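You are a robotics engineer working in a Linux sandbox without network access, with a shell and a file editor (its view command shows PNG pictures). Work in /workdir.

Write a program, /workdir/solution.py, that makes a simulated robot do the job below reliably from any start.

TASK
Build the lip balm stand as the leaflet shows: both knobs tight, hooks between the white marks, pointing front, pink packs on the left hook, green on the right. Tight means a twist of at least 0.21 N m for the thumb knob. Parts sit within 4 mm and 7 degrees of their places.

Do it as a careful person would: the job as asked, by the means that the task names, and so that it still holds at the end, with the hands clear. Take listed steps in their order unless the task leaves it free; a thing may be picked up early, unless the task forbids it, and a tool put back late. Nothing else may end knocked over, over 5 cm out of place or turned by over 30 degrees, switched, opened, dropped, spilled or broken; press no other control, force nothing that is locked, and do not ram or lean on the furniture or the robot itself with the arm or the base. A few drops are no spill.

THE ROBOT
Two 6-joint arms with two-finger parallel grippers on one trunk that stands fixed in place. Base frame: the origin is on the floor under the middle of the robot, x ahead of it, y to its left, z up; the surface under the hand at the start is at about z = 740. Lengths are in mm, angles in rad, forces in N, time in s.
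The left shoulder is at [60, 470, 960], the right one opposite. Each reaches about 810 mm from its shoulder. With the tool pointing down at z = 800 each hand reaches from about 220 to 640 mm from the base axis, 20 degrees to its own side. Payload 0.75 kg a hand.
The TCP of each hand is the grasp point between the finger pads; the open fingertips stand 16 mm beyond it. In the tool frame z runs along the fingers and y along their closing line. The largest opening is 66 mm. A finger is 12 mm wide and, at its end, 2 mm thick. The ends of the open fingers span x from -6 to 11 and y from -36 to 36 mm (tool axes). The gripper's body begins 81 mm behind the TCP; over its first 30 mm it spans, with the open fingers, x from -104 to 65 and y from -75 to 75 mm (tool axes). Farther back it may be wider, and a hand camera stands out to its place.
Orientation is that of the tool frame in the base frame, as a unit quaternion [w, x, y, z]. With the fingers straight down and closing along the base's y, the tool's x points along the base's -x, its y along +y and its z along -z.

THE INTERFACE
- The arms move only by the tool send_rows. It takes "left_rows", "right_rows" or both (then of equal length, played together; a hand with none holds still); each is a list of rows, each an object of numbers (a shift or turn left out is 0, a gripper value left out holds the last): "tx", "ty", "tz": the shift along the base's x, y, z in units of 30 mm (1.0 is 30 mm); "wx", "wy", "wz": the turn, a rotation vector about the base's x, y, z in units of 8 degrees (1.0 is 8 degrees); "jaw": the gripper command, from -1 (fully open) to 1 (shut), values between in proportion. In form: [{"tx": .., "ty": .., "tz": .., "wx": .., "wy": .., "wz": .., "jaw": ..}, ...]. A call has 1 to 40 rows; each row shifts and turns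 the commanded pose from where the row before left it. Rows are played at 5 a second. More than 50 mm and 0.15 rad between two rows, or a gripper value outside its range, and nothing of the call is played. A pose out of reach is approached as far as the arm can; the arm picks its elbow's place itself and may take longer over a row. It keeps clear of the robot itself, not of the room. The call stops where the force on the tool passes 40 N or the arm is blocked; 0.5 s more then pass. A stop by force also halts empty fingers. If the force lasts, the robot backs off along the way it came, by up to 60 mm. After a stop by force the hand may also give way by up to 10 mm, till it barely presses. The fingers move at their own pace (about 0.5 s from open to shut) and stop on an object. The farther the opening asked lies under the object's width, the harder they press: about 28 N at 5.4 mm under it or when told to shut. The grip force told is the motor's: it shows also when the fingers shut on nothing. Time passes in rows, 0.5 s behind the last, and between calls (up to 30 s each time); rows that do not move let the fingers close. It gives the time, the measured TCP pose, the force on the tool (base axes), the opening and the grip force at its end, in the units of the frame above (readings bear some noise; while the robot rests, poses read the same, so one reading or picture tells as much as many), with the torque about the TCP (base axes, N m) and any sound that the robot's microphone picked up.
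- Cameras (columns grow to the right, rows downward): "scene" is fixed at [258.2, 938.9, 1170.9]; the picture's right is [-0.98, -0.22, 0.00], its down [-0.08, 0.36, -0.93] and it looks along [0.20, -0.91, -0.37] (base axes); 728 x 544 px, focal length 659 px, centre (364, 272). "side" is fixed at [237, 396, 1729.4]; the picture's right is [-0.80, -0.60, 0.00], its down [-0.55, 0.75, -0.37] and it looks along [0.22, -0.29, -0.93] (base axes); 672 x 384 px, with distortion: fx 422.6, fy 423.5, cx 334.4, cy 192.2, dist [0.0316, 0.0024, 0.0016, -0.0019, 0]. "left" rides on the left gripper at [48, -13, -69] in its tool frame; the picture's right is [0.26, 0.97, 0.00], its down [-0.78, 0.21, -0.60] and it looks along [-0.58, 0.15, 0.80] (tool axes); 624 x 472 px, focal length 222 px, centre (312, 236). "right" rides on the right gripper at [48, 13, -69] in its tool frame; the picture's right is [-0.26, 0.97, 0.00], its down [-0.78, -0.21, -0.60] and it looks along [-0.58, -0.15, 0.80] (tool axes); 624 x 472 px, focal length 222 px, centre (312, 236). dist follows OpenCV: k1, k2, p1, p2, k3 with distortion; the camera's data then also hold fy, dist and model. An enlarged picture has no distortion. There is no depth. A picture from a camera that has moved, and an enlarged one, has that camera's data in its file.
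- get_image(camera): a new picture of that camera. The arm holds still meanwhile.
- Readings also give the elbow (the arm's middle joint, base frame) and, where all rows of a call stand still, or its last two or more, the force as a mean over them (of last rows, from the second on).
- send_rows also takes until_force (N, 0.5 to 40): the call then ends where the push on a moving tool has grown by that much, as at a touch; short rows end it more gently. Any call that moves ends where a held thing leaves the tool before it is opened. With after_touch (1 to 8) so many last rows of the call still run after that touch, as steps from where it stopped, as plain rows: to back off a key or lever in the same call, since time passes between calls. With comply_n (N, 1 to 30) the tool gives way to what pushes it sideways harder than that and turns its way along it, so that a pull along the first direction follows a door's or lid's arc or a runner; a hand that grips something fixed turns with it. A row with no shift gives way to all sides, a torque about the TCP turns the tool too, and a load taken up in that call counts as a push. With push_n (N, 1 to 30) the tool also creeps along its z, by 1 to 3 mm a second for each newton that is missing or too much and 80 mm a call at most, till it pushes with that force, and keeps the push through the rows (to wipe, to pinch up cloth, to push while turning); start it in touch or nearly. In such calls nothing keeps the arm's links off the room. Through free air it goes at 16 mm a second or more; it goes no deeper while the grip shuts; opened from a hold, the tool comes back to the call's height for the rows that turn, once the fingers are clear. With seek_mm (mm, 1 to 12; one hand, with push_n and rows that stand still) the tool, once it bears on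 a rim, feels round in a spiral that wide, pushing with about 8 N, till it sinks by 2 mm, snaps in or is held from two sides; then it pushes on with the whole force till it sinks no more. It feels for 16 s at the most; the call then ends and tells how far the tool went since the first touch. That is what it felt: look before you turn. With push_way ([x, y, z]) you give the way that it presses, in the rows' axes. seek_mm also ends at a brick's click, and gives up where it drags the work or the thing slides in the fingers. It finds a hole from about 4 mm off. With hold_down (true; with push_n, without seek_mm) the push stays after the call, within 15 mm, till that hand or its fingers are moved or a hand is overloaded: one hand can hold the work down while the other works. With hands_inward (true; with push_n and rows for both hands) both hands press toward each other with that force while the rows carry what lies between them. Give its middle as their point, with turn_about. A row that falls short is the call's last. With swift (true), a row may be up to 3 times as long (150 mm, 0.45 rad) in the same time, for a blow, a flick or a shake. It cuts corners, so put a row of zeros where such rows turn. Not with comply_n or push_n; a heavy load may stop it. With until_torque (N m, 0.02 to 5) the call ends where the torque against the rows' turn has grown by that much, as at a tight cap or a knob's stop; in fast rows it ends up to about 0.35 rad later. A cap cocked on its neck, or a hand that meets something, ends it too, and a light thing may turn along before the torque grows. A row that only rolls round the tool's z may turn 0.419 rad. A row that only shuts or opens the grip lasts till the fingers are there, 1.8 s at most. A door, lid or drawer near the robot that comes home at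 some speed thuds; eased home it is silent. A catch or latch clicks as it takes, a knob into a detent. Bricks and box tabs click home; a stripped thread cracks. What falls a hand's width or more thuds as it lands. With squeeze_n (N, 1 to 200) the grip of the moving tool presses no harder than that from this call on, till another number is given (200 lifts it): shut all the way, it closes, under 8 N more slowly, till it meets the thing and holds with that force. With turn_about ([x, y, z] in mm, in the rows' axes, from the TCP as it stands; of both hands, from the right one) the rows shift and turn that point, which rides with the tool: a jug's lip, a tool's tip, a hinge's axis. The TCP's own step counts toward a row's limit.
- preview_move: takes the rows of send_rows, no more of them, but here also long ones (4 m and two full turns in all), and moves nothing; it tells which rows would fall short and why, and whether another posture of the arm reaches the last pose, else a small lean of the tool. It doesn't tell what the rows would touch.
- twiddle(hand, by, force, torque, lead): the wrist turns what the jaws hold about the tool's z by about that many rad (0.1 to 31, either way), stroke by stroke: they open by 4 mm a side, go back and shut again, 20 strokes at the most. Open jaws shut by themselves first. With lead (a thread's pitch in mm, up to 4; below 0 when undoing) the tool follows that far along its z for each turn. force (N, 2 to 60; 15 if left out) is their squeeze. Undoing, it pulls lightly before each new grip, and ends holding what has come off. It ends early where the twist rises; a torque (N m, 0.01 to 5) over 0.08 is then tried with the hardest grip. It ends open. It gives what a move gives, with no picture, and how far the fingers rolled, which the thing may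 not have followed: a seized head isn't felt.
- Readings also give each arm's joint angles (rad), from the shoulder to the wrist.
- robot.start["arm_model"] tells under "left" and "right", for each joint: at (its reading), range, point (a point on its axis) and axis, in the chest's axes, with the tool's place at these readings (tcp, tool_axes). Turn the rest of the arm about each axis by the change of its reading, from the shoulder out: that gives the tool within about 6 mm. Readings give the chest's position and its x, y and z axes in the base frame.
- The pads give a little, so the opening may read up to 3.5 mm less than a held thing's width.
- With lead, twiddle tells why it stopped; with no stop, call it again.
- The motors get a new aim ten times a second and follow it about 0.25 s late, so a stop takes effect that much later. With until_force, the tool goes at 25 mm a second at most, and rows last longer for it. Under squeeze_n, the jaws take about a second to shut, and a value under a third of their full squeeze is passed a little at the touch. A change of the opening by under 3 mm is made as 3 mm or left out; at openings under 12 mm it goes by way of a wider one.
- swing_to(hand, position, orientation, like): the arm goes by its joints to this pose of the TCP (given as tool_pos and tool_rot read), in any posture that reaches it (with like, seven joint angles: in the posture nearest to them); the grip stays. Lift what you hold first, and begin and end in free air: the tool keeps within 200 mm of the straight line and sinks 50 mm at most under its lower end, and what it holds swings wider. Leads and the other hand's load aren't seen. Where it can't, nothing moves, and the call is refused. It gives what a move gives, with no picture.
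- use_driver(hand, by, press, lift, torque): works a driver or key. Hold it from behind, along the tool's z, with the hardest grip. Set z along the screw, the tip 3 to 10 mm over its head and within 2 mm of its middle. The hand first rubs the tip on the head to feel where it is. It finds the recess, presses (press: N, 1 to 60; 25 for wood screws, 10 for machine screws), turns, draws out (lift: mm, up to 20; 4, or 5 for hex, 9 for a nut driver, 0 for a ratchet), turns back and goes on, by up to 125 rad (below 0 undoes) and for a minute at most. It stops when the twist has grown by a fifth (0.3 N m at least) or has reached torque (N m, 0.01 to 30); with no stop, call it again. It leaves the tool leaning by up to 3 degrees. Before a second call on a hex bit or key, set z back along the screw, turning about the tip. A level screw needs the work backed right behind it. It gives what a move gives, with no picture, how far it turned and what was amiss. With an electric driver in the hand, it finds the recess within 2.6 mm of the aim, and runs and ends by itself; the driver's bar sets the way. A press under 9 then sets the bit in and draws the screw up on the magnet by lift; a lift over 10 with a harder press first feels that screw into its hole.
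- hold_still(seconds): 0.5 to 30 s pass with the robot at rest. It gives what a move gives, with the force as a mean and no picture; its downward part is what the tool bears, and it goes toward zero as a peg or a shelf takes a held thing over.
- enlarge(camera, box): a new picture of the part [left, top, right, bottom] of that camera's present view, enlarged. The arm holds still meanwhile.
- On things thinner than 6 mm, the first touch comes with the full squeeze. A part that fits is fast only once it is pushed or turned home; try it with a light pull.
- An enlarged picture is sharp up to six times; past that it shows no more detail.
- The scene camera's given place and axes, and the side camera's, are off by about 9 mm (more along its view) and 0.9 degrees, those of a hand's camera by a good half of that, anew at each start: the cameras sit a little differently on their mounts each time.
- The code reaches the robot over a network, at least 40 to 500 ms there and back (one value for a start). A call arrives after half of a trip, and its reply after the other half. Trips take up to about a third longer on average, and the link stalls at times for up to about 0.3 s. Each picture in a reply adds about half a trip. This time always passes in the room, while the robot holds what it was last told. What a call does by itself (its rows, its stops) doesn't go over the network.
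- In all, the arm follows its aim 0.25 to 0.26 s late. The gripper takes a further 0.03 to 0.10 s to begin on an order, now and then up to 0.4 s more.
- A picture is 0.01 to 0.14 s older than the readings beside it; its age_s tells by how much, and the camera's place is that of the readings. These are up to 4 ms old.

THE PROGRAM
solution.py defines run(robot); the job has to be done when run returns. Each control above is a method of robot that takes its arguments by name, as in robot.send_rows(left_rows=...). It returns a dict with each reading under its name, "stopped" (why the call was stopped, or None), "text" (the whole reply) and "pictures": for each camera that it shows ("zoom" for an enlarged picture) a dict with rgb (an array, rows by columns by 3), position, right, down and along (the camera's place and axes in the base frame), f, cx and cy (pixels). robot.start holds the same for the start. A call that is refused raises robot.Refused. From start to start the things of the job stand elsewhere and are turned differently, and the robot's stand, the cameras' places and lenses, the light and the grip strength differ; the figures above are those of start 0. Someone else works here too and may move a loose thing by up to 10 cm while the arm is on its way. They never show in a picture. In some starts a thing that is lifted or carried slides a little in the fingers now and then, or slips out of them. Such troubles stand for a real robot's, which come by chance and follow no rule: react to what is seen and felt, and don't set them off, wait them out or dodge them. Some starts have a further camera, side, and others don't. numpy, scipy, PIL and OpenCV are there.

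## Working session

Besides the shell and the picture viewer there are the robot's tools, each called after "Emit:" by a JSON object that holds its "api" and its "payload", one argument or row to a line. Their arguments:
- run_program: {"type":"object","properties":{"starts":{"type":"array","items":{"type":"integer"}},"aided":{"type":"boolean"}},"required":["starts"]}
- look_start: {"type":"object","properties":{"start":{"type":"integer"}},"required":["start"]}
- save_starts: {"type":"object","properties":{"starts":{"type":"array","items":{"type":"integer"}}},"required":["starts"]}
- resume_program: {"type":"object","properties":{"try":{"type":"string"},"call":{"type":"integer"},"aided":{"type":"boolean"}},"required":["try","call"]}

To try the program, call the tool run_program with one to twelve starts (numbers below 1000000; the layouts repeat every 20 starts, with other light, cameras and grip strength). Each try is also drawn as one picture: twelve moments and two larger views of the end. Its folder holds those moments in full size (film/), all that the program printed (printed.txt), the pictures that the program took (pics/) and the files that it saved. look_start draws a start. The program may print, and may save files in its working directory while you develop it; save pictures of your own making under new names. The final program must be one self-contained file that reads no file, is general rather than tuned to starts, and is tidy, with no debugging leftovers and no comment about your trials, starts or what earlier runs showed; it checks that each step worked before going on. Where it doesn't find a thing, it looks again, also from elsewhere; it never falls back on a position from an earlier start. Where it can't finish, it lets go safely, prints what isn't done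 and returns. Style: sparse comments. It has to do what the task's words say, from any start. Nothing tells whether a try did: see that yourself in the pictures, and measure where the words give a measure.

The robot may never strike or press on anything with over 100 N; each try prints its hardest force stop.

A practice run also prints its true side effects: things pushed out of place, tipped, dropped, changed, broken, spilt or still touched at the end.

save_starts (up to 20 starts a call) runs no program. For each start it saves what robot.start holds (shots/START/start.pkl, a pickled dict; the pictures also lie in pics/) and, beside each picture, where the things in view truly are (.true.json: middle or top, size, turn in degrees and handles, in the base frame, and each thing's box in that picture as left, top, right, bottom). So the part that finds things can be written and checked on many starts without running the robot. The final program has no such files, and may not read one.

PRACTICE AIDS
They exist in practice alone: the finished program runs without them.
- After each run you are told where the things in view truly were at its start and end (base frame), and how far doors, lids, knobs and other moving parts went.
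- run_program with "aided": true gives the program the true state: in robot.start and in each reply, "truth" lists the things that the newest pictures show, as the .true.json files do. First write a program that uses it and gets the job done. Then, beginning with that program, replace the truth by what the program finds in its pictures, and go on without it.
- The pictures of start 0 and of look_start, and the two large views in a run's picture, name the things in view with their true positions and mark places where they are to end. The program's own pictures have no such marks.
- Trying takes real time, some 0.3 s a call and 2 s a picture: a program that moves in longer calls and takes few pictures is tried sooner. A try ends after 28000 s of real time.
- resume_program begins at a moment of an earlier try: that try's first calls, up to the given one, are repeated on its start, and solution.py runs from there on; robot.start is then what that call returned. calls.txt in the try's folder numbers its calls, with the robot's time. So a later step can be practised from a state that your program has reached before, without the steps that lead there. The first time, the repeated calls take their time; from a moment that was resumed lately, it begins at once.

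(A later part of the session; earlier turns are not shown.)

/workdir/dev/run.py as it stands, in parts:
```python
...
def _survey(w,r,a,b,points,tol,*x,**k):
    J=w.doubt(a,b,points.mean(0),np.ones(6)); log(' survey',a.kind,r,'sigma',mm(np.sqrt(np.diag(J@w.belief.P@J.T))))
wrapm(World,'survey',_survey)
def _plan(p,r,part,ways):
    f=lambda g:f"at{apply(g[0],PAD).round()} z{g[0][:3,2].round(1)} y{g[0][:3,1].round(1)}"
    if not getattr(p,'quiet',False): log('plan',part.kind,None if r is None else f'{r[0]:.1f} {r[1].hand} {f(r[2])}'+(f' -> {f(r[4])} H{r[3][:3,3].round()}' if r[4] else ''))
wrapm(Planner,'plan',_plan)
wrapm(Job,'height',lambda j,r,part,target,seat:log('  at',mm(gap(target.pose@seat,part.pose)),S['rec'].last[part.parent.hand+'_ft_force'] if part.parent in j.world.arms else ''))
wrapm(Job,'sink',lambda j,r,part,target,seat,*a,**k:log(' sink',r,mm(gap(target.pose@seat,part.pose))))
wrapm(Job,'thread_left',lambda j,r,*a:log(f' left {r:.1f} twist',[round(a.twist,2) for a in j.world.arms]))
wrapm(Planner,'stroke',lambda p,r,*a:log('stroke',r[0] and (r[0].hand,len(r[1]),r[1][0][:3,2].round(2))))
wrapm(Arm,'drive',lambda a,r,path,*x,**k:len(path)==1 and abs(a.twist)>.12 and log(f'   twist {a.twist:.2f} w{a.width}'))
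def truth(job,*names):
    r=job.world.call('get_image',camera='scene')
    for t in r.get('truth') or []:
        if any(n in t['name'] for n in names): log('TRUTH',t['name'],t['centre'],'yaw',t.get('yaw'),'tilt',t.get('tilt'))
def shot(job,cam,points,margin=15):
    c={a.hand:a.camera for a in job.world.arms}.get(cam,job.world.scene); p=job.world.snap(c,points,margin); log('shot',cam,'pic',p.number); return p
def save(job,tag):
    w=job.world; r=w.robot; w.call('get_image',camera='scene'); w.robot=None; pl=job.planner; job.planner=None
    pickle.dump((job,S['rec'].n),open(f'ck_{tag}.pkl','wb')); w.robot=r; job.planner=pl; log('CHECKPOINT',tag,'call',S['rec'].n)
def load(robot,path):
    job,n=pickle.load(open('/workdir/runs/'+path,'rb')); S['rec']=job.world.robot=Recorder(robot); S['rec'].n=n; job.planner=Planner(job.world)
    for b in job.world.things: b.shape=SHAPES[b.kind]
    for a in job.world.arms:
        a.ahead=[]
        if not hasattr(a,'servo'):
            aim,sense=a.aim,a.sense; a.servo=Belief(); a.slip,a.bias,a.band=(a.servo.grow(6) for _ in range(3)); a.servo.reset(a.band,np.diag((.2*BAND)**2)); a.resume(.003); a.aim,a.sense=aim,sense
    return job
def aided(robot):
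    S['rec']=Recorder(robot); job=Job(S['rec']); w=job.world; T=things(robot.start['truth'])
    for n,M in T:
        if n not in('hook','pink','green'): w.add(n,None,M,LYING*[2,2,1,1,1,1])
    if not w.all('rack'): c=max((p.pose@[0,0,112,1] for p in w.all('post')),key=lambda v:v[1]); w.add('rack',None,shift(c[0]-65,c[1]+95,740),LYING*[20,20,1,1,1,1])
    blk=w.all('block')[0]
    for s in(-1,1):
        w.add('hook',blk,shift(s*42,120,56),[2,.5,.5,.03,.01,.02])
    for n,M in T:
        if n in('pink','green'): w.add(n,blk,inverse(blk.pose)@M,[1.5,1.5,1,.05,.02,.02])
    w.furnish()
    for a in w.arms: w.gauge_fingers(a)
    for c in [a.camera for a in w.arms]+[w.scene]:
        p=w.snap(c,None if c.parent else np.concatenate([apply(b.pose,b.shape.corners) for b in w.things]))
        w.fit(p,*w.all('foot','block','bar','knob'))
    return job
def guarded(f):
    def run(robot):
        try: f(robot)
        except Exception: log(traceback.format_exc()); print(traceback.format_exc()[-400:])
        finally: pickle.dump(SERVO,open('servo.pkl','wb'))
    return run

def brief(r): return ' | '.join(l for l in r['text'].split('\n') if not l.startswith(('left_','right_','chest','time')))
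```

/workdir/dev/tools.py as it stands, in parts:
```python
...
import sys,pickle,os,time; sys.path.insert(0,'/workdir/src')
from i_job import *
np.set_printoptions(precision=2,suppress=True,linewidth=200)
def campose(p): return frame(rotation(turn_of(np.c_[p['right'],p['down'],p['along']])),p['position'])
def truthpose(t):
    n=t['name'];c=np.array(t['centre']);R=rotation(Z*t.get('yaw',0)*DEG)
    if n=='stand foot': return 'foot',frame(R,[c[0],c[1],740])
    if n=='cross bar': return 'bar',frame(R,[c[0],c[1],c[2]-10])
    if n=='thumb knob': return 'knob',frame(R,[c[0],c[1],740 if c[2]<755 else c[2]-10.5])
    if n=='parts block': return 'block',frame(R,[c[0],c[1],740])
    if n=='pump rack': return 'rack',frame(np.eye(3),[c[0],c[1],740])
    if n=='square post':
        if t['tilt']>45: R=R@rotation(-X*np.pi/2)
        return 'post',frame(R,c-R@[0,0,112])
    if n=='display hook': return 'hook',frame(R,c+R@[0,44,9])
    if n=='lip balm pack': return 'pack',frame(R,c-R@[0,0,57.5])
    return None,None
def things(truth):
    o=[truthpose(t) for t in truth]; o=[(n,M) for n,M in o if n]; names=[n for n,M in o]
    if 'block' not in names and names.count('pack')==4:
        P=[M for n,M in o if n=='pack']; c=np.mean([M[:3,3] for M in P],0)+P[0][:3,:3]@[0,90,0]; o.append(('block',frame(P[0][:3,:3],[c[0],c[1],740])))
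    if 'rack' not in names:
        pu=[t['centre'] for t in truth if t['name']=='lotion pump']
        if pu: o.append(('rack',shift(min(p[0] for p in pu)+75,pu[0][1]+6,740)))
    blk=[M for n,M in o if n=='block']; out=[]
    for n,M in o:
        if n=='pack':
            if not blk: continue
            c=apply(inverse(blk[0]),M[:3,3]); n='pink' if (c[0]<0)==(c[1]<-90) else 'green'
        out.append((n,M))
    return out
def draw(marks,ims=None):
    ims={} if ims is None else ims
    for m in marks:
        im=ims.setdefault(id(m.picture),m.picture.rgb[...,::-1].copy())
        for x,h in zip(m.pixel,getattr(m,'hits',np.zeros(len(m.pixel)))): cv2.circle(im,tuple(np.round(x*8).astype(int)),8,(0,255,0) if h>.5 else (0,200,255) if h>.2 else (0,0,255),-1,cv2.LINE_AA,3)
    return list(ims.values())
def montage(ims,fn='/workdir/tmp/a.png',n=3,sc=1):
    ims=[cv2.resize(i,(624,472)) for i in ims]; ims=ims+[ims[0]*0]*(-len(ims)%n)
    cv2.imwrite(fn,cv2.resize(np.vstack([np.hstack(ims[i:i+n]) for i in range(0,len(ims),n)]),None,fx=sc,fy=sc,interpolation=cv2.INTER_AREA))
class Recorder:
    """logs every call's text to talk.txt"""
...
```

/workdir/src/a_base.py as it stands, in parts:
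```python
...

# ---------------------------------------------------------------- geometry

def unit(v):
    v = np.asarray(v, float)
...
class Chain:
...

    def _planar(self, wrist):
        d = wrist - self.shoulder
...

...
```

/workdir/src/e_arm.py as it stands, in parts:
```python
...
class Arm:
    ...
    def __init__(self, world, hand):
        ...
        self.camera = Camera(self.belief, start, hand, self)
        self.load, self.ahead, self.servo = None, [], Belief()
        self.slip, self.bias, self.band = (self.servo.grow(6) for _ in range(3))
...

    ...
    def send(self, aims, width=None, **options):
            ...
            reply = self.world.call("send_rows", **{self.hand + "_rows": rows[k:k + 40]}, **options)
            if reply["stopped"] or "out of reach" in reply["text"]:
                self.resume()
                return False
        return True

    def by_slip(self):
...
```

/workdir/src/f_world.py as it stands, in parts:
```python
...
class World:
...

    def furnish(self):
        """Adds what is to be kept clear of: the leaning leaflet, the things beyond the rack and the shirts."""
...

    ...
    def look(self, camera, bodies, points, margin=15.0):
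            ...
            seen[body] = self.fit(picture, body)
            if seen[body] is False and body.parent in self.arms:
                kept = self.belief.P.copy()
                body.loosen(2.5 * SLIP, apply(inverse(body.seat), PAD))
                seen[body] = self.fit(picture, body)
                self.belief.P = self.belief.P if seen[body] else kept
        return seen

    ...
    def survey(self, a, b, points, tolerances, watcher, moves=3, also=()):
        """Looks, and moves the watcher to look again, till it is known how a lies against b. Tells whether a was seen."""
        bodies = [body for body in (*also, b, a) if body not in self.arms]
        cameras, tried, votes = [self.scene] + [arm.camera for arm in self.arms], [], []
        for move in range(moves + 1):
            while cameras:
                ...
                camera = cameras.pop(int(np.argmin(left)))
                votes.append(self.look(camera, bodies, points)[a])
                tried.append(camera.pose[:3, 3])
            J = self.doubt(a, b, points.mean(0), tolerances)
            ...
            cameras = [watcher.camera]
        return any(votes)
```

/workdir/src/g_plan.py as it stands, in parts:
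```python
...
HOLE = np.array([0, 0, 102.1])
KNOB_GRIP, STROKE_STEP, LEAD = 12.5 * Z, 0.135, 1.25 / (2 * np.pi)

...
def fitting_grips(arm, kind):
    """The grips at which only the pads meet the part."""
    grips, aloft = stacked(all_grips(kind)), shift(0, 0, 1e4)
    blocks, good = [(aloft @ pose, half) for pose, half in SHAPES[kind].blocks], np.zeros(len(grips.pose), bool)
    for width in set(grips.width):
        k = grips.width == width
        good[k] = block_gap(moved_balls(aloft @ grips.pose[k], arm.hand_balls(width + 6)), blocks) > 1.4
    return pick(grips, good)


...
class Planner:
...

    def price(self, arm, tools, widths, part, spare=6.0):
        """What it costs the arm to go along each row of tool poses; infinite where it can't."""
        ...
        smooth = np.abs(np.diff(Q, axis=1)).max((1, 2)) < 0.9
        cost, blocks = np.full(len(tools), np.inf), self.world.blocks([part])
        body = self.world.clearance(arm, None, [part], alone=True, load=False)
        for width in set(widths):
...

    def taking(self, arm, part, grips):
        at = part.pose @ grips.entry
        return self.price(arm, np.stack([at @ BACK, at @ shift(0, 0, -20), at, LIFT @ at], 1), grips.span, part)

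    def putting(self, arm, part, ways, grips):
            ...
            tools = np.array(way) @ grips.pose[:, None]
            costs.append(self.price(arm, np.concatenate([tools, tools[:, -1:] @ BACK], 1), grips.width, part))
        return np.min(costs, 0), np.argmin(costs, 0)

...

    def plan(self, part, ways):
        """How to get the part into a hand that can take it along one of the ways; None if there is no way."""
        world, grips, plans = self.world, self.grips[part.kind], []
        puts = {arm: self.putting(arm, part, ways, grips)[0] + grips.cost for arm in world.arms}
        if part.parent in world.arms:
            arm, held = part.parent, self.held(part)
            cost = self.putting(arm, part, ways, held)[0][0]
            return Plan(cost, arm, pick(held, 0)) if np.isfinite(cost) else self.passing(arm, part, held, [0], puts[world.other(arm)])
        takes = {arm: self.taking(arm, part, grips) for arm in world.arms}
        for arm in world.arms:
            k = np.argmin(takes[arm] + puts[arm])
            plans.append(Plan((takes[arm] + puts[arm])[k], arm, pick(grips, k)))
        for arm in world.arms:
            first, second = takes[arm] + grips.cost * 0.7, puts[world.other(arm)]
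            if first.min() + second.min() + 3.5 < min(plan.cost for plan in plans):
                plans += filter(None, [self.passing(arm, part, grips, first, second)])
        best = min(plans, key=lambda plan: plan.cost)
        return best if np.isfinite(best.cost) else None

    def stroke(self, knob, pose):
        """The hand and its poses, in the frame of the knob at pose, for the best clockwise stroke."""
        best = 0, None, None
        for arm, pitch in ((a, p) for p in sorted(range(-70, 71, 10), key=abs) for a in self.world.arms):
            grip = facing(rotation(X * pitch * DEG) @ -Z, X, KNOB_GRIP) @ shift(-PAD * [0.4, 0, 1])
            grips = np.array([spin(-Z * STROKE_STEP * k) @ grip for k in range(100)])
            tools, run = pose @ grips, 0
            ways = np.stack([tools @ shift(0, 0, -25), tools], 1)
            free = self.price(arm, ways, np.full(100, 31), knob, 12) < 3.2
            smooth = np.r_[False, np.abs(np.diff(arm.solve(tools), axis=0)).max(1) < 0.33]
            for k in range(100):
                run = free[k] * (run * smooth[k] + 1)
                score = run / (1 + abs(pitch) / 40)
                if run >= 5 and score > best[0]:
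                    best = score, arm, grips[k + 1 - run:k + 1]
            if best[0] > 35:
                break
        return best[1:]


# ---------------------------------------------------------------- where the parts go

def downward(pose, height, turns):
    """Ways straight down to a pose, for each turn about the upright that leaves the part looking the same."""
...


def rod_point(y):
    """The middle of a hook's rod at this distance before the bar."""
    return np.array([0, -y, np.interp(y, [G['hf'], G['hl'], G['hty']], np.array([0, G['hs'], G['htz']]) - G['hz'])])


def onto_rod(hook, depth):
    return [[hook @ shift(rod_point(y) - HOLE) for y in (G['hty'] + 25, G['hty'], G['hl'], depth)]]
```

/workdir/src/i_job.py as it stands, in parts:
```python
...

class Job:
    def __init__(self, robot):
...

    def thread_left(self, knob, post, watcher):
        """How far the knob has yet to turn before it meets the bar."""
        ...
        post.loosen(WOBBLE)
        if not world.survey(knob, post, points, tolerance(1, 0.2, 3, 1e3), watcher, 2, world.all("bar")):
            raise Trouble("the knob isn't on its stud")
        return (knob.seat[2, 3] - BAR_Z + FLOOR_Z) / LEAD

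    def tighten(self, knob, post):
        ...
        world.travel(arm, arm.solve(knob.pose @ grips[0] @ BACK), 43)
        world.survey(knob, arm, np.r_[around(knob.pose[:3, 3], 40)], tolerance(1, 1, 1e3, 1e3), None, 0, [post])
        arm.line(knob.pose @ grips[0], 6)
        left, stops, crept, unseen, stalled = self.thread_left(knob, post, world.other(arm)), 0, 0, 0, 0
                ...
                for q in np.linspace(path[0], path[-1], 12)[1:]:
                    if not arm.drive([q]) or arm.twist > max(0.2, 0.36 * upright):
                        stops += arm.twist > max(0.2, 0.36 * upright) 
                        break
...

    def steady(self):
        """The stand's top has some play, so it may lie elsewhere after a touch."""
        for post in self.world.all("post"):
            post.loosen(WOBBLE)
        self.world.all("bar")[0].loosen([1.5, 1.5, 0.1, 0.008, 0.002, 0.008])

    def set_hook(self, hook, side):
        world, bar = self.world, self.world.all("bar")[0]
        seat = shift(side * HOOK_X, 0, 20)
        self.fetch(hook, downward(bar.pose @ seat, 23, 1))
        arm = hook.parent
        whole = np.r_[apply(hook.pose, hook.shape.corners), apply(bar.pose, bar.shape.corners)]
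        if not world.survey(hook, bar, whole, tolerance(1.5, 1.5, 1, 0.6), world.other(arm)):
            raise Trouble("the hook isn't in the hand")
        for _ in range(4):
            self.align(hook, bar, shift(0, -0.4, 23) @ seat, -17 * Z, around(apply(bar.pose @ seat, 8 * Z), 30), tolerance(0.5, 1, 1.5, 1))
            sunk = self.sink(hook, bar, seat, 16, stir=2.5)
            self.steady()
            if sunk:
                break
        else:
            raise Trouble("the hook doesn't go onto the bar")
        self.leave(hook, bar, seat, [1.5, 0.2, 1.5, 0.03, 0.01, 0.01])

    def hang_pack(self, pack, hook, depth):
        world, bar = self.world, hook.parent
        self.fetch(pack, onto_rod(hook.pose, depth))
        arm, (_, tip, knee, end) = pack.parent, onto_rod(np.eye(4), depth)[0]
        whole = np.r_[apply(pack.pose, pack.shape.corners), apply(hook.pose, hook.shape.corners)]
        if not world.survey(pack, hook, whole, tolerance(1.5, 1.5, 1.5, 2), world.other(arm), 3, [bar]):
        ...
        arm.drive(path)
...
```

```bash
cd /workdir; python - <<'E'
def sub(f,a,b,n=1):
    s=open(f).read(); assert s.count(a)>=1,(f,a); open(f,'w').write(s.replace(a,b) if n==0 else s.replace(a,b,n))
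g='src/g_plan.py'
sub(g,'def price(self, arm, tools, widths, part, spare=6.0):','def price(self, arm, tools, widths, skip, spare=6.0):')
sub(g,'''cost, blocks = np.full(len(tools), np.inf), self.world.blocks([part])
        body = self.world.clearance(arm, None, [part], alone=True, load=False)''','''cost, blocks = np.full(len(tools), np.inf), self.world.blocks(skip)
        body = self.world.clearance(arm, None, skip, alone=True, load=False)''')
sub(g,'grips.span, part)','grips.span, [part])')
sub(g,'1), grips.width, part))','1), grips.width, [part]))')
sub(g,'np.full(100, 31), knob, 12)','np.full(100, 31), [knob], 12)')
s=open(g).read()
a=s.index('    def plan(self'); b=s.index('    def stroke(')
s=s[:a]+'''    def plan(self, part, ways):
        """How to get the part into a hand that can take it along one of the ways; None if there is no way."""
        world, grips, plans = self.world, self.grips[part.kind], []
        puts = {arm: self.putting(arm, part, ways, grips)[0] + grips.cost for arm in world.arms}
        if part.parent in world.arms:
            given = self.held(part)
            plans.append(Plan(self.putting(part.parent, part, ways, given)[0][0], part.parent, pick(given, 0)))
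            takes = {part.parent: np.zeros(1)}
        else:
            given, takes = grips, {arm: self.taking(arm, part, grips) for arm in world.arms}
            for arm in world.arms:
                k = np.argmin(takes[arm] + puts[arm])
                plans.append(Plan((takes[arm] + puts[arm])[k], arm, pick(grips, k)))
        for arm in takes:
            first, second = takes[arm] + given.cost * 0.7, puts[world.other(arm)]
            if first.min() + second.min() + 3.5 < min(plan.cost for plan in plans):
                plans += filter(None, [self.passing(arm, part, given, first, second)])
        for arm in takes:
            # The other hand can hold the part while this one changes its grip.
            if np.isfinite(puts[arm]).any() and not np.isfinite([plan.cost for plan in plans]).any():
                second = grips.cost + 8 + world.random.uniform(0, 2, len(grips.cost))
                plans += filter(None, [self.passing(arm, part, given, takes[arm] + given.cost * 0.7, second)])
        best = min(plans, key=lambda plan: plan.cost)
        return best if np.isfinite(best.cost) else None

    def reaches(self, place, foot):
        """Whether some hand can serve the place with the foot where it is."""
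        grips = self.grips[place.kind]
        ways = place.ways(foot.pose)
        if place.kind == "knob" and self.stroke(place.part, foot.pose @ place.nominal)[0] is None:
            return False
        return any((self.putting(arm, None, ways, grips)[0] < 5).sum() >= 3 for arm in self.world.arms)

    def drag(self, foot):
        """The pull at a socket that brings the foot nearest to facing the robot: hand, grip, the foot's poses and force."""
        world, stand, options = self.world, self.world.members(foot), []
        rim = np.array([between(shift(a), shift(b), 12) for a, b in zip(FOOT_RIM, np.roll(FOOT_RIM, -1, 0))], object)
        rim = np.array([np.r_[M[:3, 3], 0] for side in rim for M in side])
        blocks = [(ALOFT @ pose, half) for pose, half in world.blocks(stand)]

        def pulls(start):
            least = min(15, block_gap(moved_balls(ALOFT @ start, rim), blocks) - 1)
            for side, way in itertools.product((-1, 1), (X, -X, Y, -Y)):
                socket, poses = np.array([side * SOCKET_X, STAND_Y, 32]), [start]
                turn = np.cross(socket, way) * Z / FOOT_GYRATION ** 2
                step = nudge(np.eye(4), np.r_[way, turn] * 10 / norm(way + np.cross(turn, socket)))
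                while len(poses) < 11 and block_gap(moved_balls(ALOFT @ poses[-1] @ step, rim), blocks) > least:
                    poses.append(poses[-1] @ step)
                    if len(poses) in (5, 8, 11):
                        yield socket, way, list(poses)

        def awkwardness(M):
            d = gap(M, HANDY)
            return norm(d[:2]) / 100 + abs(d[5]) / 0.7

        for socket, way, poses in pulls(foot.pose):
            now = awkwardness(poses[-1])
            later = min([now] + [awkwardness(more[-1]) for _, _, more in pulls(poses[-1])])
            if later < awkwardness(foot.pose) - 0.2:
                options.append((now + later, socket, way, np.array(poses)))
        for _, socket, way, poses in sorted(options, key=lambda option: option[0]):
            forks = stacked(grips([socket], way, -Z, range(-70, 71, 10), 32, lambda p, a: 0))
            entry, widths = foot.pose @ forks.pose, forks.width
            costs = [self.price(arm, np.stack([entry @ BACK, entry], 1), widths, [], 12)
                     + self.price(arm, np.concatenate([poses[::2] @ forks.pose[:, None], (poses[-1] @ forks.pose @ BACK)[:, None]], 1),
                                  widths, stand, 25) for arm in world.arms]
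            hand, k = np.unravel_index(np.argmin(costs), np.shape(costs))
            if costs[hand][k] < 6:
                return world.arms[hand], forks.pose[k], poses, way
        return None

'''+s[b:]
a=s.index('def downward(')
s=s[:a]+'''def rod_point(y):
    """The middle of a hook's rod at this distance before the bar."""
    return np.array([0, -y, np.interp(y, [G['hf'], G['hl'], G['hty']], np.array([0, G['hs'], G['htz']]) - G['hz'])])


class Place:
    """A part's seat in the frame of the place that carries it, and the way in; turns counts its like-looking turns."""

    def __init__(self, name, kind, on, seat, way, turns=1):
        self.name, self.kind, self.on, self.seat, self.way, self.turns = name, kind, on, seat, np.array(way), turns
        self.under = on.nominal if on else np.eye(4)
        self.nominal, self.part, self.done = self.under @ seat, None, False

    def turn(self, k):
        return spin(Z * 2 * np.pi * k / self.turns)

    def ways(self, foot):
        return [foot @ self.under @ self.way @ self.turn(k) for k in range(self.turns)]


def leaflet_steps():
    """The foot's place, and the places of each step. The foot's front is -y, its left -x."""
    def lowered(name, kind, on, point, heights, turns):
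        return Place(name, kind, on, shift(point), [shift(point + h * Z) for h in heights], turns)

    def hung(row, colour, hook, depth):
        way = [shift(rod_point(y) - HOLE) for y in (G['hty'] + 25, G['hty'], G['hl'], depth)]
        return Place("%s %s pack" % (row, colour), colour, hook, shift(0, 0, -3.9) @ way[-1], way)

    sides = (("left", -1), ("right", 1))
    foot = Place("foot", "foot", None, np.eye(4), [])
    posts = [lowered(name + " post", "post", foot, [s * SOCKET_X, STAND_Y, FLOOR_Z], (73, 48, 0), 4) for name, s in sides]
    bar = lowered("cross bar", "bar", foot, [0, STAND_Y, SHOULDER_Z], (67, 42, 0), 2)
    knobs = [lowered(name + " knob", "knob", post, [0, 0, BAR_Z - FLOOR_Z], (47, 22, 8), 5) for (name, _), post in zip(sides, posts)]
    hooks = [lowered(name + " hook", "hook", bar, [s * HOOK_X, 0, 20], (48, 23, 0), 1) for name, s in sides]
    rows = [[hung(row, colour, hook, depth) for colour, hook in zip(("pink", "green"), hooks)] for row, depth in (("rear", 28), ("front", 58))]
    return foot, [posts, [bar], knobs, hooks] + rows
'''
s=s.replace('''KNOB_GRIP, STROKE_STEP''','''FOOT_RIM, FOOT_GYRATION = oblong(118, 77) + 8 * Z, 95.0
HANDY, ALOFT = frame(rotation(-90 * DEG * Z), [450, 140, TABLE]), shift(0, 0, 1e3)
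KNOB_GRIP, STROKE_STEP''',1)
s=s.replace('''    grips, aloft = stacked(all_grips(kind)), shift(0, 0, 1e4)
    blocks, good = [(aloft @ pose''','''    grips = stacked(all_grips(kind))
    blocks, good = [(ALOFT @ pose''').replace('moved_balls(aloft @ grips.pose[k]','moved_balls(ALOFT @ grips.pose[k]')
s=s.replace('''        rim = np.array([between(shift(a), shift(b), 12) for a, b in zip(FOOT_RIM, np.roll(FOOT_RIM, -1, 0))], object)
        rim = np.array([np.r_[M[:3, 3], 0] for side in rim for M in side])
''','''        rim = np.linspace(FOOT_RIM, np.roll(FOOT_RIM, -1, 0), 16).reshape(-1, 3) @ np.eye(3, 4)
''')
open(g,'w').write(s)

w='src/f_world.py'
sub(w,'''    def furnish(self):''','''    def members(self, body):
        """The body and all that it carries."""
        return [body] + [member for thing in self.things if thing.parent is body for member in self.members(thing)]

    def forget(self, body):
        for member in self.members(body):
            self.things.remove(member)
        for arm in self.arms:
            arm.load = None if arm.load is body else arm.load

    def furnish(self):''')
sub(w,'''            if seen[body] is False and body.parent in self.arms:
                kept = self.belief.P.copy()
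                body.loosen(2.5 * SLIP, apply(inverse(body.seat), PAD))
                seen[body] = self.fit(picture, body)
                self.belief.P = self.belief.P if seen[body] else kept
''','''            for slide in (2.5, 6):
                if seen[body] is False and body.parent in self.arms:
                    kept = self.belief.P.copy()
                    body.loosen(slide * SLIP * [1, 1, 1, 1, min(1, 3 / slide), 1], apply(inverse(body.seat), PAD))
                    seen[body] = self.fit(picture, body, least=0.5)
                    self.belief.P = self.belief.P if seen[body] else kept
''')
sub(w,'''        """Looks, and moves the watcher to look again, till it is known how a lies against b. Tells whether a was seen."""
        bodies = [body for body in (*also, b, a) if body not in self.arms]
        cameras, tried, votes = [self.scene] + [arm.camera for arm in self.arms], [], []
''','''        """Looks, and moves the watcher to look again, till it is known how a lies against b."""
        bodies = [body for body in (*also, b, a) if body not in self.arms]
        cameras, tried, votes, others = [self.scene] + [arm.camera for arm in self.arms], [], [], []
''')
sub(w,'''                votes.append(self.look(camera, bodies, points)[a])
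''','''                seen = self.look(camera, bodies, points)
                votes.append(seen[a])
                others.append(seen.get(b))
''')
sub(w,'''        return any(votes)''','''        if not any(votes):
            raise Missing(a)
        if not any(others) and others.count(False) >= 2:
            raise Missing(b)''')
sub('src/a_base.py','''

# ---------------------------------------------------------------- geometry''','''

class Missing(Trouble):
    def __init__(self, body):
        super().__init__("the %s isn't where it should be" % body.kind)
        self.body = body


# ---------------------------------------------------------------- geometry''')
e='src/e_arm.py'
sub(e,'''            if reply["stopped"] or "out of reach" in reply["text"]:
                self.resume()
                return False
        return True
''','''            stopped = reply["stopped"] or "out of reach" in reply["text"]
            if stopped:
                self.resume()
            if self.load and self.width < 0.6 * self.holding - 0.3:
                raise Missing(self.load)
            if stopped:
                return False
        return True
''')
sub(e,'self.load, self.ahead, self.servo = None, [], Belief()','self.load, self.holding, self.ahead, self.servo = None, 0.0, [], Belief()')

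j='src/i_job.py'
s=open(j).read()
a=s.index('class Job:'); b=s.index('    def thread_left'); c=s.index('    def steady')
tight=s[b:c].replace('''        if not world.survey(knob, post, points, tolerance(1, 0.2, 3, 1e3), watcher, 2, world.all("bar")):
            raise Trouble("the knob isn't on its stud")
''','''        world.survey(knob, post, points, tolerance(1, 0.2, 3, 1e3), watcher, 2, world.all("bar"))
''').replace('''        world.survey(knob, arm, np.r_[around(knob.pose[:3, 3], 40)], tolerance(1, 1, 1e3, 1e3), None, 0, [post])
''','''        world.survey(knob, arm, around(knob.pose[:3, 3], 40), tolerance(1, 1, 1e3, 1e3), world.other(arm), 1, [post])
''').replace("upright) \n","upright)\n")
s=s[:a]+'''def outline(*bodies):
    return np.concatenate([apply(body.pose, body.shape.corners) for body in bodies])


class Hands:
    """The skills. Each raises Trouble if it doesn't come off."""

    def __init__(self, world):
        self.world, self.planner = world, Planner(world)

    def opening(self, arm, part, tool, width):
        """The widest useful opening that the neighbours leave room for."""
        blocks, spares = self.world.blocks([part]), np.array([16, 13, 10, 8, 6])
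        rooms = np.array([block_gap(moved_balls(tool, arm.finger_balls(width + spare)), blocks) for spare in spares])
        return width + spares[np.argmax(rooms >= np.minimum(rooms[-1], spares / 2) - 0.5)]

    def grasp(self, arm, part, grip):
        world = self.world
        giver = part.parent if part.parent in world.arms else None
        world.travel(arm, arm.solve(part.pose @ grip.entry @ BACK), self.opening(arm, part, part.pose @ grip.entry, grip.span))
        for back in (-18, -4):
            near = around(apply(part.pose @ grip.entry, PAD), 18)
            points = near if back > -10 and part.kind in ("post", "bar") else np.r_[near, outline(part)]
            if not giver:
                part.loosen(LYING, part.shape.middle)
            world.survey(part, arm, points, tolerance(1.2, 1.2, 2.5, 2.5), None if giver else world.other(arm), 1)
            if not arm.line(part.pose @ grip.entry @ shift(0, 0, back), 6):
                raise Trouble("something is in the way to the " + part.kind)
            arm.settle(part.pose @ grip.entry @ shift(0, 0, back))
        arm.settle(part.pose @ grip.entry, rounds=2)
        off = gap(np.eye(4), inverse(arm.pose @ shift(PAD)) @ part.pose @ grip.entry @ shift(PAD)) * [1, 0, 1, 0, 1, 0]
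        arm.grip(0)
        if not max(0.4 * grip.width, grip.width - 4.5) < arm.width < grip.span + 3:
            raise Trouble("the %s wasn't caught" % part.kind)
        if part.parent and not giver:
            part.parent.loosen(2 * LYING)
        askew = 1 + (grip.span > grip.width)
        part.place(arm, nudge(shift(PAD), off) @ inverse(grip.pose @ shift(PAD)), askew * IN_HAND, apply(grip.pose, PAD))
        arm.load, arm.holding = part, min(arm.width, grip.width)
        if giver:
            self.release(giver)

    def release(self, arm):
        arm.load = None
        arm.grip(arm.width + 11)
        arm.line(arm.pose @ BACK, 7)

    def fetch(self, part, ways):
        """Gets the part into a hand and to the start of one of the ways; gives that way's number."""
        world = self.world
        for _ in range(5):
            plan = self.planner.plan(part, ways)
            if plan is None:
                break
            arm = plan.arm
            if arm.load is not part:
                self.grasp(arm, part, plan.grip)
                arm.line(LIFT @ arm.pose, 6)
            elif not plan.second:
                way = self.planner.putting(arm, part, ways, self.planner.held(part))[1][0]
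                world.travel(arm, arm.solve(ways[way][0] @ inverse(part.seat)))
                return way
            if plan.second:
                world.travel(arm, arm.solve(plan.meeting @ plan.grip.pose))
                world.survey(part, arm, outline(part), tolerance(2, 2, 3, 3), None, 0)
                self.grasp(world.other(arm), part, plan.second)
        raise Trouble("no way to handle the " + part.kind)

    def align(self, part, target, seat, point, points, tolerances, also=()):
        """Brings the held part to a pose in the target's frame, checked by sight."""
        world, arm = self.world, part.parent
        for look in range(3):
            world.survey(part, target, points, tolerances, world.other(arm), 1 if look else 3, also)
            miss = gap(part.pose @ shift(point), target.pose @ seat @ shift(point))
            if norm(miss[:3]) < 2.5 and norm(miss[3:]) < 1.2 * DEG and look:
                return
            tool = target.pose @ seat @ inverse(part.seat)
            if norm(gap(arm.pose, tool)[:3]) > 6:
                arm.line(tool, 6)
            arm.settle(tool, apply(part.seat, point))

    def height(self, part, target, seat):
        return apply(inverse(target.pose @ seat), part.pose[:3, 3])[2]

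    def sink(self, part, target, seat, rim, stir=1.8):
        """Lowers the held part past a rim that lies this high over its seat, stirring if it catches there."""
        arm = part.parent

        def tool(*offset):
            return target.pose @ seat @ shift(*offset) @ inverse(part.seat)

        arm.line(tool(0, 0, rim - 6), 2)
        for radius in (0.6 * stir, stir, 1.5 * stir):
            if self.height(part, target, seat) < rim - 3.5:
                break
            turns = np.linspace(0, 4 * np.pi, 17)
            ring = [tool(radius * np.cos(a), radius * np.sin(a), rim - 3) for a in turns] + [tool(0, 0, rim - 6)]
            arm.drive(arm.solve(np.array(ring)), force=-4 * Z, point=part.seat[:3, 3])
        if self.height(part, target, seat) > rim - 3.5:
            arm.line(tool(0, 0, rim + 6), 3)
            part.loosen(SLIP / 2, apply(inverse(part.seat), PAD))
            return False
        arm.line(tool(0, 0, -2), 3)
        return True

    def leave(self, part, place, sigmas, point=0 * Z, rise=0.0):
        """Lets go of a part that now rests at its place."""
        arm, place.part = part.parent, part
        part.place(place.on.part, shift(0, 0, rise) @ place.seat, sigmas, point)
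        self.release(arm)

    def set_post(self, post, place, seat):
        world, foot = self.world, place.on.part
        mouth = apply(foot.pose @ seat, 36 * Z)
        world.survey(post, foot, np.r_[outline(post), around(mouth, 20)], tolerance(1.5, 1.5, 0.7, 2), world.other(post.parent))
        for _ in range(4):
            self.align(post, foot, shift(0, 0, 41) @ seat, 0 * Z, around(mouth + 8 * Z, 24), tolerance(0.6, 1, 1, 1.5))
            if self.sink(post, foot, seat, 36):
                return self.leave(post, place, [0.3, 0.3, 1, 0.012, 0.012, 0.02], 20 * Z)
        raise Trouble("the post doesn't go into its socket")

    def set_bar(self, bar, place, seat):
        world, foot, posts = self.world, place.on.part, self.world.all("post")
        studs = np.concatenate([around(apply(post.pose, 224 * Z), 25) for post in posts])
        world.survey(bar, foot, np.r_[studs, outline(bar)], tolerance(1, 1.5, 1, 1), world.other(bar.parent), 3, posts)
        for _ in range(4):
            self.align(bar, foot, shift(0, 0, 38) @ seat, 0 * Z, studs, tolerance(0.6, 1, 1, 0.4), posts)
            sunk = self.sink(bar, foot, seat, 33)
            self.steady()
            if sunk:
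                return self.leave(bar, place, [2, 2, 1, 0.01, 0.01, 0.012])
        raise Trouble("the bar doesn't go onto the studs")

    def set_knob(self, knob, place, seat):
        post, seat = place.on.part, shift(0, 0, 7.9) @ seat
        for _ in range(4):
            top = around(apply(post.pose, 224 * Z), 28)
            self.align(knob, post, shift(0, 0, 10) @ seat, 0 * Z, top, tolerance(0.5, 1, 2, 1e3), self.world.all("bar"))
            sunk = self.sink(knob, post, seat, 6)
            self.steady()
            if sunk:
                return self.leave(knob, place, [0.3, 0.3, 1.5, 0.01, 0.01, 0.001], rise=7.9)
        raise Trouble("the knob doesn't go onto its stud")

'''+tight+'''    def steady(self):
        """The stand's top has some play, so it may lie elsewhere after a touch."""
        for body in self.world.all("post", "bar"):
            if body.parent and body.parent.kind == "foot":
                body.loosen(WOBBLE if body.kind == "post" else [1.5, 1.5, 0.1, 0.008, 0.002, 0.008])

    def set_hook(self, hook, place, seat):
        world, bar = self.world, place.on.part
        world.survey(hook, bar, outline(hook, bar), tolerance(1.5, 1.5, 1, 0.6), world.other(hook.parent))
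        for _ in range(4):
            self.align(hook, bar, shift(0, -0.4, 23) @ seat, -17 * Z, around(apply(bar.pose @ seat, 8 * Z), 30), tolerance(0.5, 1, 1.5, 1))
            sunk = self.sink(hook, bar, seat, 16, stir=2.5)
            self.steady()
            if sunk:
                return self.slide_hook(hook, place)
        raise Trouble("the hook doesn't go onto the bar")

    def slide_hook(self, hook, place):
        """Centres the held hook between its marks and lets go."""
        world, bar, arm = self.world, place.on.part, hook.parent
        for _ in range(4):
            hook.loosen(SLIP / 3, apply(inverse(hook.seat), PAD))
            world.survey(hook, bar, around(hook.pose[:3, 3], 35), tolerance(0.5, 1, 3, 3), world.other(arm), 1)
            miss = apply(inverse(bar.pose @ place.seat), hook.pose[:3, 3])
            if abs(miss[0]) < 1.2 and miss[2] < 2:
                break
            arm.settle(bar.pose @ place.seat @ shift(0, 0, 1) @ inverse(hook.seat), hook.seat[:3, 3], tolerance=0.7)
            self.steady()
        self.leave(hook, place, [1.5, 0.2, 1.5, 0.03, 0.01, 0.01])
        self.steady()

    def set_pack(self, pack, place, seat):
        world, arm, hook = self.world, pack.parent, place.on.part
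        way = [shift(0, -7, 0) @ place.way[1], *place.way[1:]]
        world.survey(pack, hook, outline(pack, hook), tolerance(1.5, 1.5, 1.5, 2), world.other(arm), 3, [hook.parent])
        self.align(pack, hook, way[0], HOLE, around(apply(hook.pose @ way[1], HOLE), 35), tolerance(0.7, 0.7, 2, 2))
        self.thread(pack, hook, way)
        self.slide_pack(pack, place)

    def thread(self, pack, hook, way):
        arm, path = pack.parent, [pose for a, b in zip(way, way[1:]) for pose in between(a, b, 3)]
        path = arm.solve(hook.pose @ np.array(path) @ inverse(pack.seat))
        self.world.make_room(arm, path)
        arm.drive(path)

    def slide_pack(self, pack, place):
        """Brings the held pack, which is on the rod, to its depth and lets go."""
        world, arm, hook = self.world, pack.parent, place.on.part
        goal = shift(0, 0, 1.5) @ place.seat
        for look in range(4):
            pack.loosen(SLIP / (3 if look else 1), apply(inverse(pack.seat), PAD))
            self.steady()
            world.survey(pack, hook, outline(pack, hook), tolerance(0.8, 1, 2, 2), world.other(arm), 1, [hook.parent])
            miss = gap(goal @ shift(HOLE), inverse(hook.pose) @ pack.pose @ shift(HOLE))
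            if norm(miss[:3]) > 12 and not look:
                raise Trouble("the pack hasn't gone onto the rod")
            if (np.abs(miss) < [2, 1.2, 2.5, 0.06, 0.08, 0.045]).all():
                break
            arm.settle(hook.pose @ goal @ inverse(pack.seat), apply(pack.seat, HOLE), tolerance=0.8)
        self.leave(pack, place, [1.5, 2, 0.7, 0.05, 0.03, 0.06], HOLE)

    def drag(self, foot, arm, fork, poses, way):
        """Draws the foot along by a socket that lies loosely between the fingers."""
        world, socket = self.world, apply(fork, PAD)
        world.travel(arm, arm.solve(foot.pose @ fork @ BACK), 46)
        world.survey(foot, arm, around(apply(foot.pose, socket), 60), tolerance(2, 2, 3, 3), world.other(arm), 1)
        poses = foot.pose @ inverse(poses[0]) @ poses
        arm.line(poses[0] @ fork, 6)
        arm.settle(poses[0] @ fork, tolerance=2)
        arm.grip(31)
        poses = np.array([poses[0]] * 4 + [pose for a, b in zip(poses, poses[1:]) for pose in between(a, b, 5)] + [poses[-1]] * 3)
        path = arm.solve(poses @ fork)
        world.make_room(arm, path)
        arm.drive(path, force=np.minimum(2.0 * np.arange(1, len(path) + 1), 10)[:, None] * (poses[:, :3, :3] @ way))
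        here = arm.q
        arm.drive([here] * 4, 46, force=np.array([[6], [3], [0], [0]]) * (poses[-1, :3, :3] @ way))
        reached = poses[np.argmin(norm(apply(poses, socket) - apply(arm.pose_at(here), PAD)))]
        foot.place(None, reached, LYING * [6, 6, 1, 1, 1, 8], socket)
        self.steady()
        arm.line(arm.pose @ BACK, 7)
        world.survey(foot, arm, outline(foot), tolerance(2, 2, 2, 1), world.other(arm), 2)
'''
open(j,'w').write(s)
open('src/j_main.py','w').write('''from i_job import *

# ---------------------------------------------------------------- the job

ATTEMPTS = 7


class Job:
    def __init__(self, robot):
        self.world = World(robot)
        self.hands = Hands(self.world)
        self.planner = self.hands.planner
        self.base, self.steps = leaflet_steps()
        self.places = sum(self.steps, [])

    def spares(self, kind):
        """The parts of this kind that aren't mounted; one that is in a hand comes first and alone."""
        loose = [part for part in self.world.all(kind) if not any(place.part is part for place in self.places)]
        return [part for part in loose if part.parent in self.world.arms] or loose

    def cost(self, part, place):
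        plan = self.planner.plan(part, place.ways(self.base.part.pose))
        return plan.cost if plan else 40

    def choose(self, places):
        """The place to fill next and its part, with an eye on the step's other place."""
        loads, options = [arm.load for arm in self.world.arms if arm.load], []
        for place in places:
            for part in self.spares(place.kind):
                cost, kept = self.cost(part, place) - 100 * (part in loads), (part.parent, part.local)
                part.parent, part.local, place.part = self.base.part, place.nominal, part
                for other in places:
                    if other is not place and not loads:
                        cost += 0.9 * min([self.cost(spare, other) for spare in self.spares(other.kind)], default=0)
                (part.parent, part.local), place.part = kept, None
                options.append((cost, part, place))
        if not options:
            raise Trouble("a part for the %s can't be found" % places[0].name)
        return min(options, key=lambda option: option[0])[1:]

    def arrange_foot(self, places):
        """Draws the foot round till the hands can get at these places."""
        foot = self.base.part
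        for _ in range(8):
            if any(arm.load for arm in self.world.arms) or all(self.planner.reaches(place, foot) for place in places):
                return
            pull = self.planner.drag(foot)
            if pull is None:
                return
            self.hands.drag(foot, *pull)

    def mount(self, part, place):
        hands, ways = self.hands, place.ways(self.base.part.pose)
        seat = place.seat @ place.turn(hands.fetch(part, ways))
        skill = dict(post=hands.set_post, bar=hands.set_bar, knob=hands.set_knob, hook=hands.set_hook).get(place.kind, hands.set_pack)
        skill(part, place, seat)

    def misfit(self, place):
        """Looks how far a mounted part is from its seat."""
        world, part, support = self.world, place.part, place.on.part
        point = HOLE * (part.kind in ("pink", "green"))
        watcher = min(world.arms, key=lambda arm: norm(arm.pose[:3, 3] - part.pose[:3, 3]))
        self.hands.steady()
        world.survey(part, support, np.r_[outline(part), around(apply(part.pose, point), 30)], tolerance(0.9, 0.9, 2, 2.5), watcher, 2,
                     [support.parent] * bool(support.parent))
        return gap(place.seat @ shift(point), part.seat @ shift(point))

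    def finish(self, place):
        """Tightens, or checks and corrects, a part that has been put in its place."""
        part = place.part
        if place.kind == "knob":
            self.hands.tighten(part, place.on.part)
        else:
            miss = self.misfit(place)
            if not (np.abs(miss) < LIMITS[place.kind]).all():
                return self.correct(place)
        place.done = True

    def correct(self, place):
        part, place.part = place.part, None
        if place.kind in ("post", "bar"):
            return
        plan = self.planner.plan(part, [[place.on.part.pose @ place.seat]])
        if plan is None or plan.second:
            place.part, place.done = part, True
            return
        self.hands.grasp(plan.arm, part, plan.grip)
        (self.hands.slide_hook if place.kind == "hook" else self.hands.slide_pack)(part, place)

    def advance(self):
        """Does the next thing that the leaflet asks for."""
        step = next(step for step in self.steps if not all(place.done for place in step))
        waiting = [place for place in step if not place.done]
        begun = [place for place in waiting if place.part]
        if begun:
            return self.finish(begun[0])
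        self.arrange_foot(waiting + (self.steps[4] if step is self.steps[3] else []))
        self.mount(*self.choose(waiting))

    def withdraw(self, arm):
        """Frees the hand from whatever it was doing."""
        world, part, arm.ahead = self.world, arm.load, []
        if not part:
            arm.grip(max(arm.width + 11, 20))
            if world.clearance(arm, arm.width)(arm.q[None])[0] < 15:
                arm.line(arm.pose @ BACK, 7)
            return
        for place in self.places:
            if place.kind == part.kind and not place.part and place.on.part:
                way, here = place.on.part.pose @ place.way, part.pose
                k = np.argmin(norm(way[:, :3, 3] - here[:3, 3]))
                if norm(way[k, :3, 3] - here[:3, 3]) < 30:
                    for pose in way[:max(k, 1)][::-1]:
                        arm.line(frame(here[:3, :3], pose[:3, 3]) @ inverse(part.seat), 4)

    def recover(self, trouble):
        world = self.world
        if isinstance(trouble, Missing) and trouble.body.parent in world.arms:
            arm = trouble.body.parent
            if arm.width < 0.6 * arm.holding - 0.3:
                world.forget(trouble.body)
        for arm in world.arms:
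            self.withdraw(arm)
        for arm in world.arms:
            if not arm.load and not world.parked(arm):
                world.park(arm)
        self.take_stock()
        for place in self.places:
            if place.part not in world.things:
                place.part, place.done = None, False

    def run(self):
        for arm in self.world.arms:
            self.world.gauge_fingers(arm)
        self.take_stock()
        self.base.part = self.world.all("foot")[0]
        self.world.furnish()
        best, failures, trouble = 0, 0, None
        while failures < ATTEMPTS and not all(place.done for place in self.places):
            try:
                if trouble:
                    last, trouble = trouble, None
                    self.recover(last)
                self.advance()
            except Trouble as new:
                print("Trying again:", new)
                trouble, failures = new, failures + 1
            progress = sum(place.done for place in self.places)
            if progress > best:
                best, failures = progress, 0
        for arm in self.world.arms:
            self.world.park(arm)
        print("Not done: " + ", ".join(place.name for place in self.places if not place.done) if failures >= ATTEMPTS else "The stand is built.")


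PACK_LIMITS = [3.5, 2.8, 3, 6 * DEG, 6 * DEG, 5.5 * DEG]
LIMITS = dict(post=[3, 3, 3.5, 0.07, 0.07, 0.2], bar=[8, 8, 3.5, 0.1, 0.04, 0.1], hook=[2.6, 3, 3, 0.1, 0.1, 0.1], pink=PACK_LIMITS, green=PACK_LIMITS)
''')
r='dev/run.py'
sub('dev/tools.py','from i_job import *','from j_main import *')
s=open(r).read()
s=s.replace("log(' survey',a.kind,r,'sigma'","log(' survey',a.kind,'sigma'")
a=s.index('def _plan'); b=s.index("wrapm(Job,'height'")
s=s[:a]+'''def _plan(p,r,part,ways):
    f=lambda g:f"at{apply(g.pose,PAD).round()} z{g.entry[:3,2].round(1)} y{g.entry[:3,1].round(1)}"
    if sys._getframe(2).f_code.co_name!='cost': log('plan',part.kind,None if r is None else f'{r.cost:.1f} {r.arm.hand} {f(r.grip)}'+(f' -> {f(r.second)} H{r.meeting[:3,3].round()}' if r.second else ''))
wrapm(Planner,'plan',_plan)
def where(M): return f'{M[:3,3].round(1)} {np.degrees(np.arctan2(M[1,0],M[0,0])):.1f}'
wrapm(Planner,'drag',lambda p,r,foot:log('DRAG',where(foot.pose),r and (r[0].hand,apply(r[1],PAD).round(),r[1][:3,2].round(1),r[3],where(r[2][-1]))))
wrapm(Hands,'drag',lambda h,r,foot,*a:log('DRAGGED',where(foot.pose)))
wrapm(Job,'choose',lambda j,r,places:log('PLACE',r[1].name))
wrapm(Job,'misfit',lambda j,r,place:log('MISFIT',place.name,mm(r)))
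_rec=Job.recover
def recover(j,t): log('TROUBLE',t,'|',' < '.join(f.name for f in traceback.extract_tb(t.__traceback__)[::-1] if f.name not in('g','run'))); return _rec(j,t)
Job.recover=recover
_adv=Job.advance
def advance(j):
    n=sum(p.done for p in j.places)
    if n>S.get('n',-1): S['n']=n; save(j,n)
    return _adv(j)
Job.advance=advance
'''+s[b:]
s=s.replace("wrapm(Job,'height'","wrapm(Hands,'height'").replace("wrapm(Job,'sink'","wrapm(Hands,'sink'").replace("wrapm(Job,'thread_left'","wrapm(Hands,'thread_left'")
s=s.replace("wrapm(Planner,'stroke',lambda p,r,*a:log(","wrapm(Planner,'stroke',lambda p,r,*a:sys._getframe(2).f_code.co_name=='tighten' and log(")
a=s.index('def save('); b=s.index('def guarded')
s=s[:a]+'''def save(job,tag):
    w=job.world; r=w.robot; w.robot=None; h,pl=job.hands,job.planner; job.hands=job.planner=None
    pickle.dump((job,S['rec'].n),open(f'ck_{tag}.pkl','wb')); w.robot=r; job.hands,job.planner=h,pl; log('CHECKPOINT',tag,'call',S['rec'].n)
def load(robot,path):
    job,n=pickle.load(open('/workdir/runs/'+path,'rb')); S['rec']=job.world.robot=Recorder(robot); S['rec'].n=n; job.hands=Hands(job.world); job.planner=job.hands.planner
    for b in job.world.things: b.shape=SHAPES[b.kind]
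    return job
def true_stock(job):
    w=job.world; first=not w.things
    if first: T=S['rec'].start['truth']
    else:
        T={}
        for c in('scene','left','right'):
            for t in w.call('get_image',camera=c).get('truth') or []: T[t['name'],tuple(t['centre'])]=t
        T=list(T.values())
        for t in T:
            k,M=truthpose(t)
            if k and not any(norm(apply(b.pose,b.shape.middle)-t['centre'])<14 for b in w.things): log('TRUTH moved',t['name'],t['centre'],t.get('yaw'),t.get('tilt'),t.get('size'))
    T=things(T)
    if first:
        for n,M in T:
            if n not in('hook','pink','green'): w.add(n,None,M,LYING*[2,2,1,1,1,1])
        if not w.all('rack'): c=max((p.pose@[0,0,112,1] for p in w.all('post')),key=lambda v:v[1]); w.add('rack',None,shift(c[0]-65,c[1]+95,740),LYING*[20,20,1,1,1,1])
        blk=w.all('block')[0]
        for s in(-1,1): w.add('hook',blk,shift(s*42,120,56),[2,.5,.5,.03,.01,.02])
        for n,M in T:
            if n in('pink','green'): w.add(n,blk,inverse(blk.pose)@M,[1.5,1.5,1,.05,.02,.02])
    else:
        for n,M in T:
            if n in('foot','block','bar','post','knob') and M[2,3]<751 and not any(norm(b.pose[:3,3]-M[:3,3])<9 for b in w.all(n)):
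                gone=[b for b in w.all(n) if b.parent is None and not any(k==n and norm(b.pose[:3,3]-N[:3,3])<9 for k,N in T)]
                if gone: gone[0].place(None,M,LYING*[3,3,1,1,1,2]); log('REPLACED',n)
                elif len(w.all(n))<(2 if n in('post','knob') else 1): w.add(n,None,M,LYING*[3,3,1,1,1,2]); log('ADDED',n)
    for c in [a.camera for a in w.arms]+[w.scene]:
        p=w.snap(c,None if c.parent else np.concatenate([apply(b.pose,b.shape.corners) for b in w.things]))
        w.fit(p,*w.all('foot','block','bar','knob'))
def new(robot):
    S['rec']=Recorder(robot); return Job(S['rec'])
'''+s[b:]
open(r,'w').write(s)
open('solution.py','w').write('''import sys; sys.path.insert(0,'/workdir/dev')
from run import *
Job.take_stock=true_stock
@guarded
def run(robot):
    new(robot).run()
''')
open('tmp/t1.py','w').write('''import sys; sys.path.insert(0,'/workdir/dev')
from feas import *
for i in (1,4,10,9,11,19):
    w=make(i); P=Planner(w); foot=w.all('foot')[0]; base,steps=leaflet_steps(); t0=time.time(); out=[i]
    for n,step in enumerate(steps[:4]):
        for k in range(8):
            if all(P.reaches(p,foot) for p in step+(steps[4] if n==3 else [])): break
            r=P.drag(foot)
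            if r is None: out.append((n,None)); break
            M=r[2][-1]; foot.local=M; out.append(f"{n}:{r[0].hand[0]}{apply(r[1],PAD)[0]:.0f}{r[3][:2]}->{M[0,3]:.0f},{M[1,3]:.0f},{np.degrees(np.arctan2(M[1,0],M[0,0])):.0f}")
        for p,b in zip(step,w.all(step[0].kind)): b.parent,b.local,p.part=foot,p.nominal,b
    print(*out,f'{time.time()-t0:.0f}s')
''')
E
export OMP_NUM_THREADS=1; python tmp/t1.py
```

```text
1 1s
4 3:l-98[1. 0.]->508,205,88 1s
10 3:l98[1. 0.]->582,81,79 3:l98[-1. -0.]->577,46,86 3:l98[1. 0.]->581,81,79 3:l98[-1. -0.]->576,46,86 3:l98[1. 0.]->580,81,79 3:l98[-1. -0.]->575,47,86 3:l98[1. 0.]->579,81,79 3:l98[-1. -0.]->574,47,86 4s
9 1s
11 1s
19 1s
```

```bash
cd /workdir; cat > tmp/t2.py <<'E'
import sys; sys.path.insert(0,'/workdir/dev')
from feas import *
for i in (4,10):
    w=make(i); P=Planner(w); foot=w.all('foot')[0]; base,steps=leaflet_steps()
    for step in steps[:3]:
        for p,b in zip(step,w.all(step[0].kind)): b.parent,b.local,p.part=foot,p.nominal,b
    for side,way in itertools.product((-1,1),(X,Y)):
        socket=np.array([side*98,30,32]); forks=stacked(grips([socket],way,-Z,range(-70,71,10),32,lambda p,a:0)); e=foot.pose@forks.pose
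        for arm in w.arms[:1]:
            c=P.price(arm,np.stack([e@BACK,e],1),forks.width,[],12); Q=arm.solve(e)
            print(i,side,way,np.isfinite(c).sum(),c.min().round(1),(arm.chain.slack(Q)>.05).sum())
    rim = np.linspace(FOOT_RIM, np.roll(FOOT_RIM, -1, 0), 16).reshape(-1, 3) @ np.eye(3, 4)
    print([(round(float(block_gap(moved_balls(ALOFT@foot.pose,rim),[(ALOFT@p,h)])))) for p,h in w.blocks(w.members(foot))])
E
python tmp/t2.py
```

```text
4 -1 [1. 0. 0.] 2 1.2 16
4 -1 [0. 1. 0.] 0 inf 16
4 1 [1. 0. 0.] 2 1.1 21
4 1 [0. 1. 0.] 0 inf 26
[60, 5, 60, 60, 60, 60, 60, 60, 60, 54, 60, 60, 60, 60, 60, 60, 60, 60, 60, 60, 60, 60, 37, 60, 60, 60, 60, 60, 60, 60, 60]
10 -1 [1. 0. 0.] 0 inf 0
10 -1 [0. 1. 0.] 0 inf 0
10 1 [1. 0. 0.] 2 1.1 14
10 1 [0. 1. 0.] 0 inf 14
[60, 37, 60, 60, 60, 60, 60, 60, 60, 60, 60, 60, 60, 60, 60, 60, 60, 60, 60, 60, 60, 60, 60, 60, 60, 60, 60, 60, 60, 60, 60]
```

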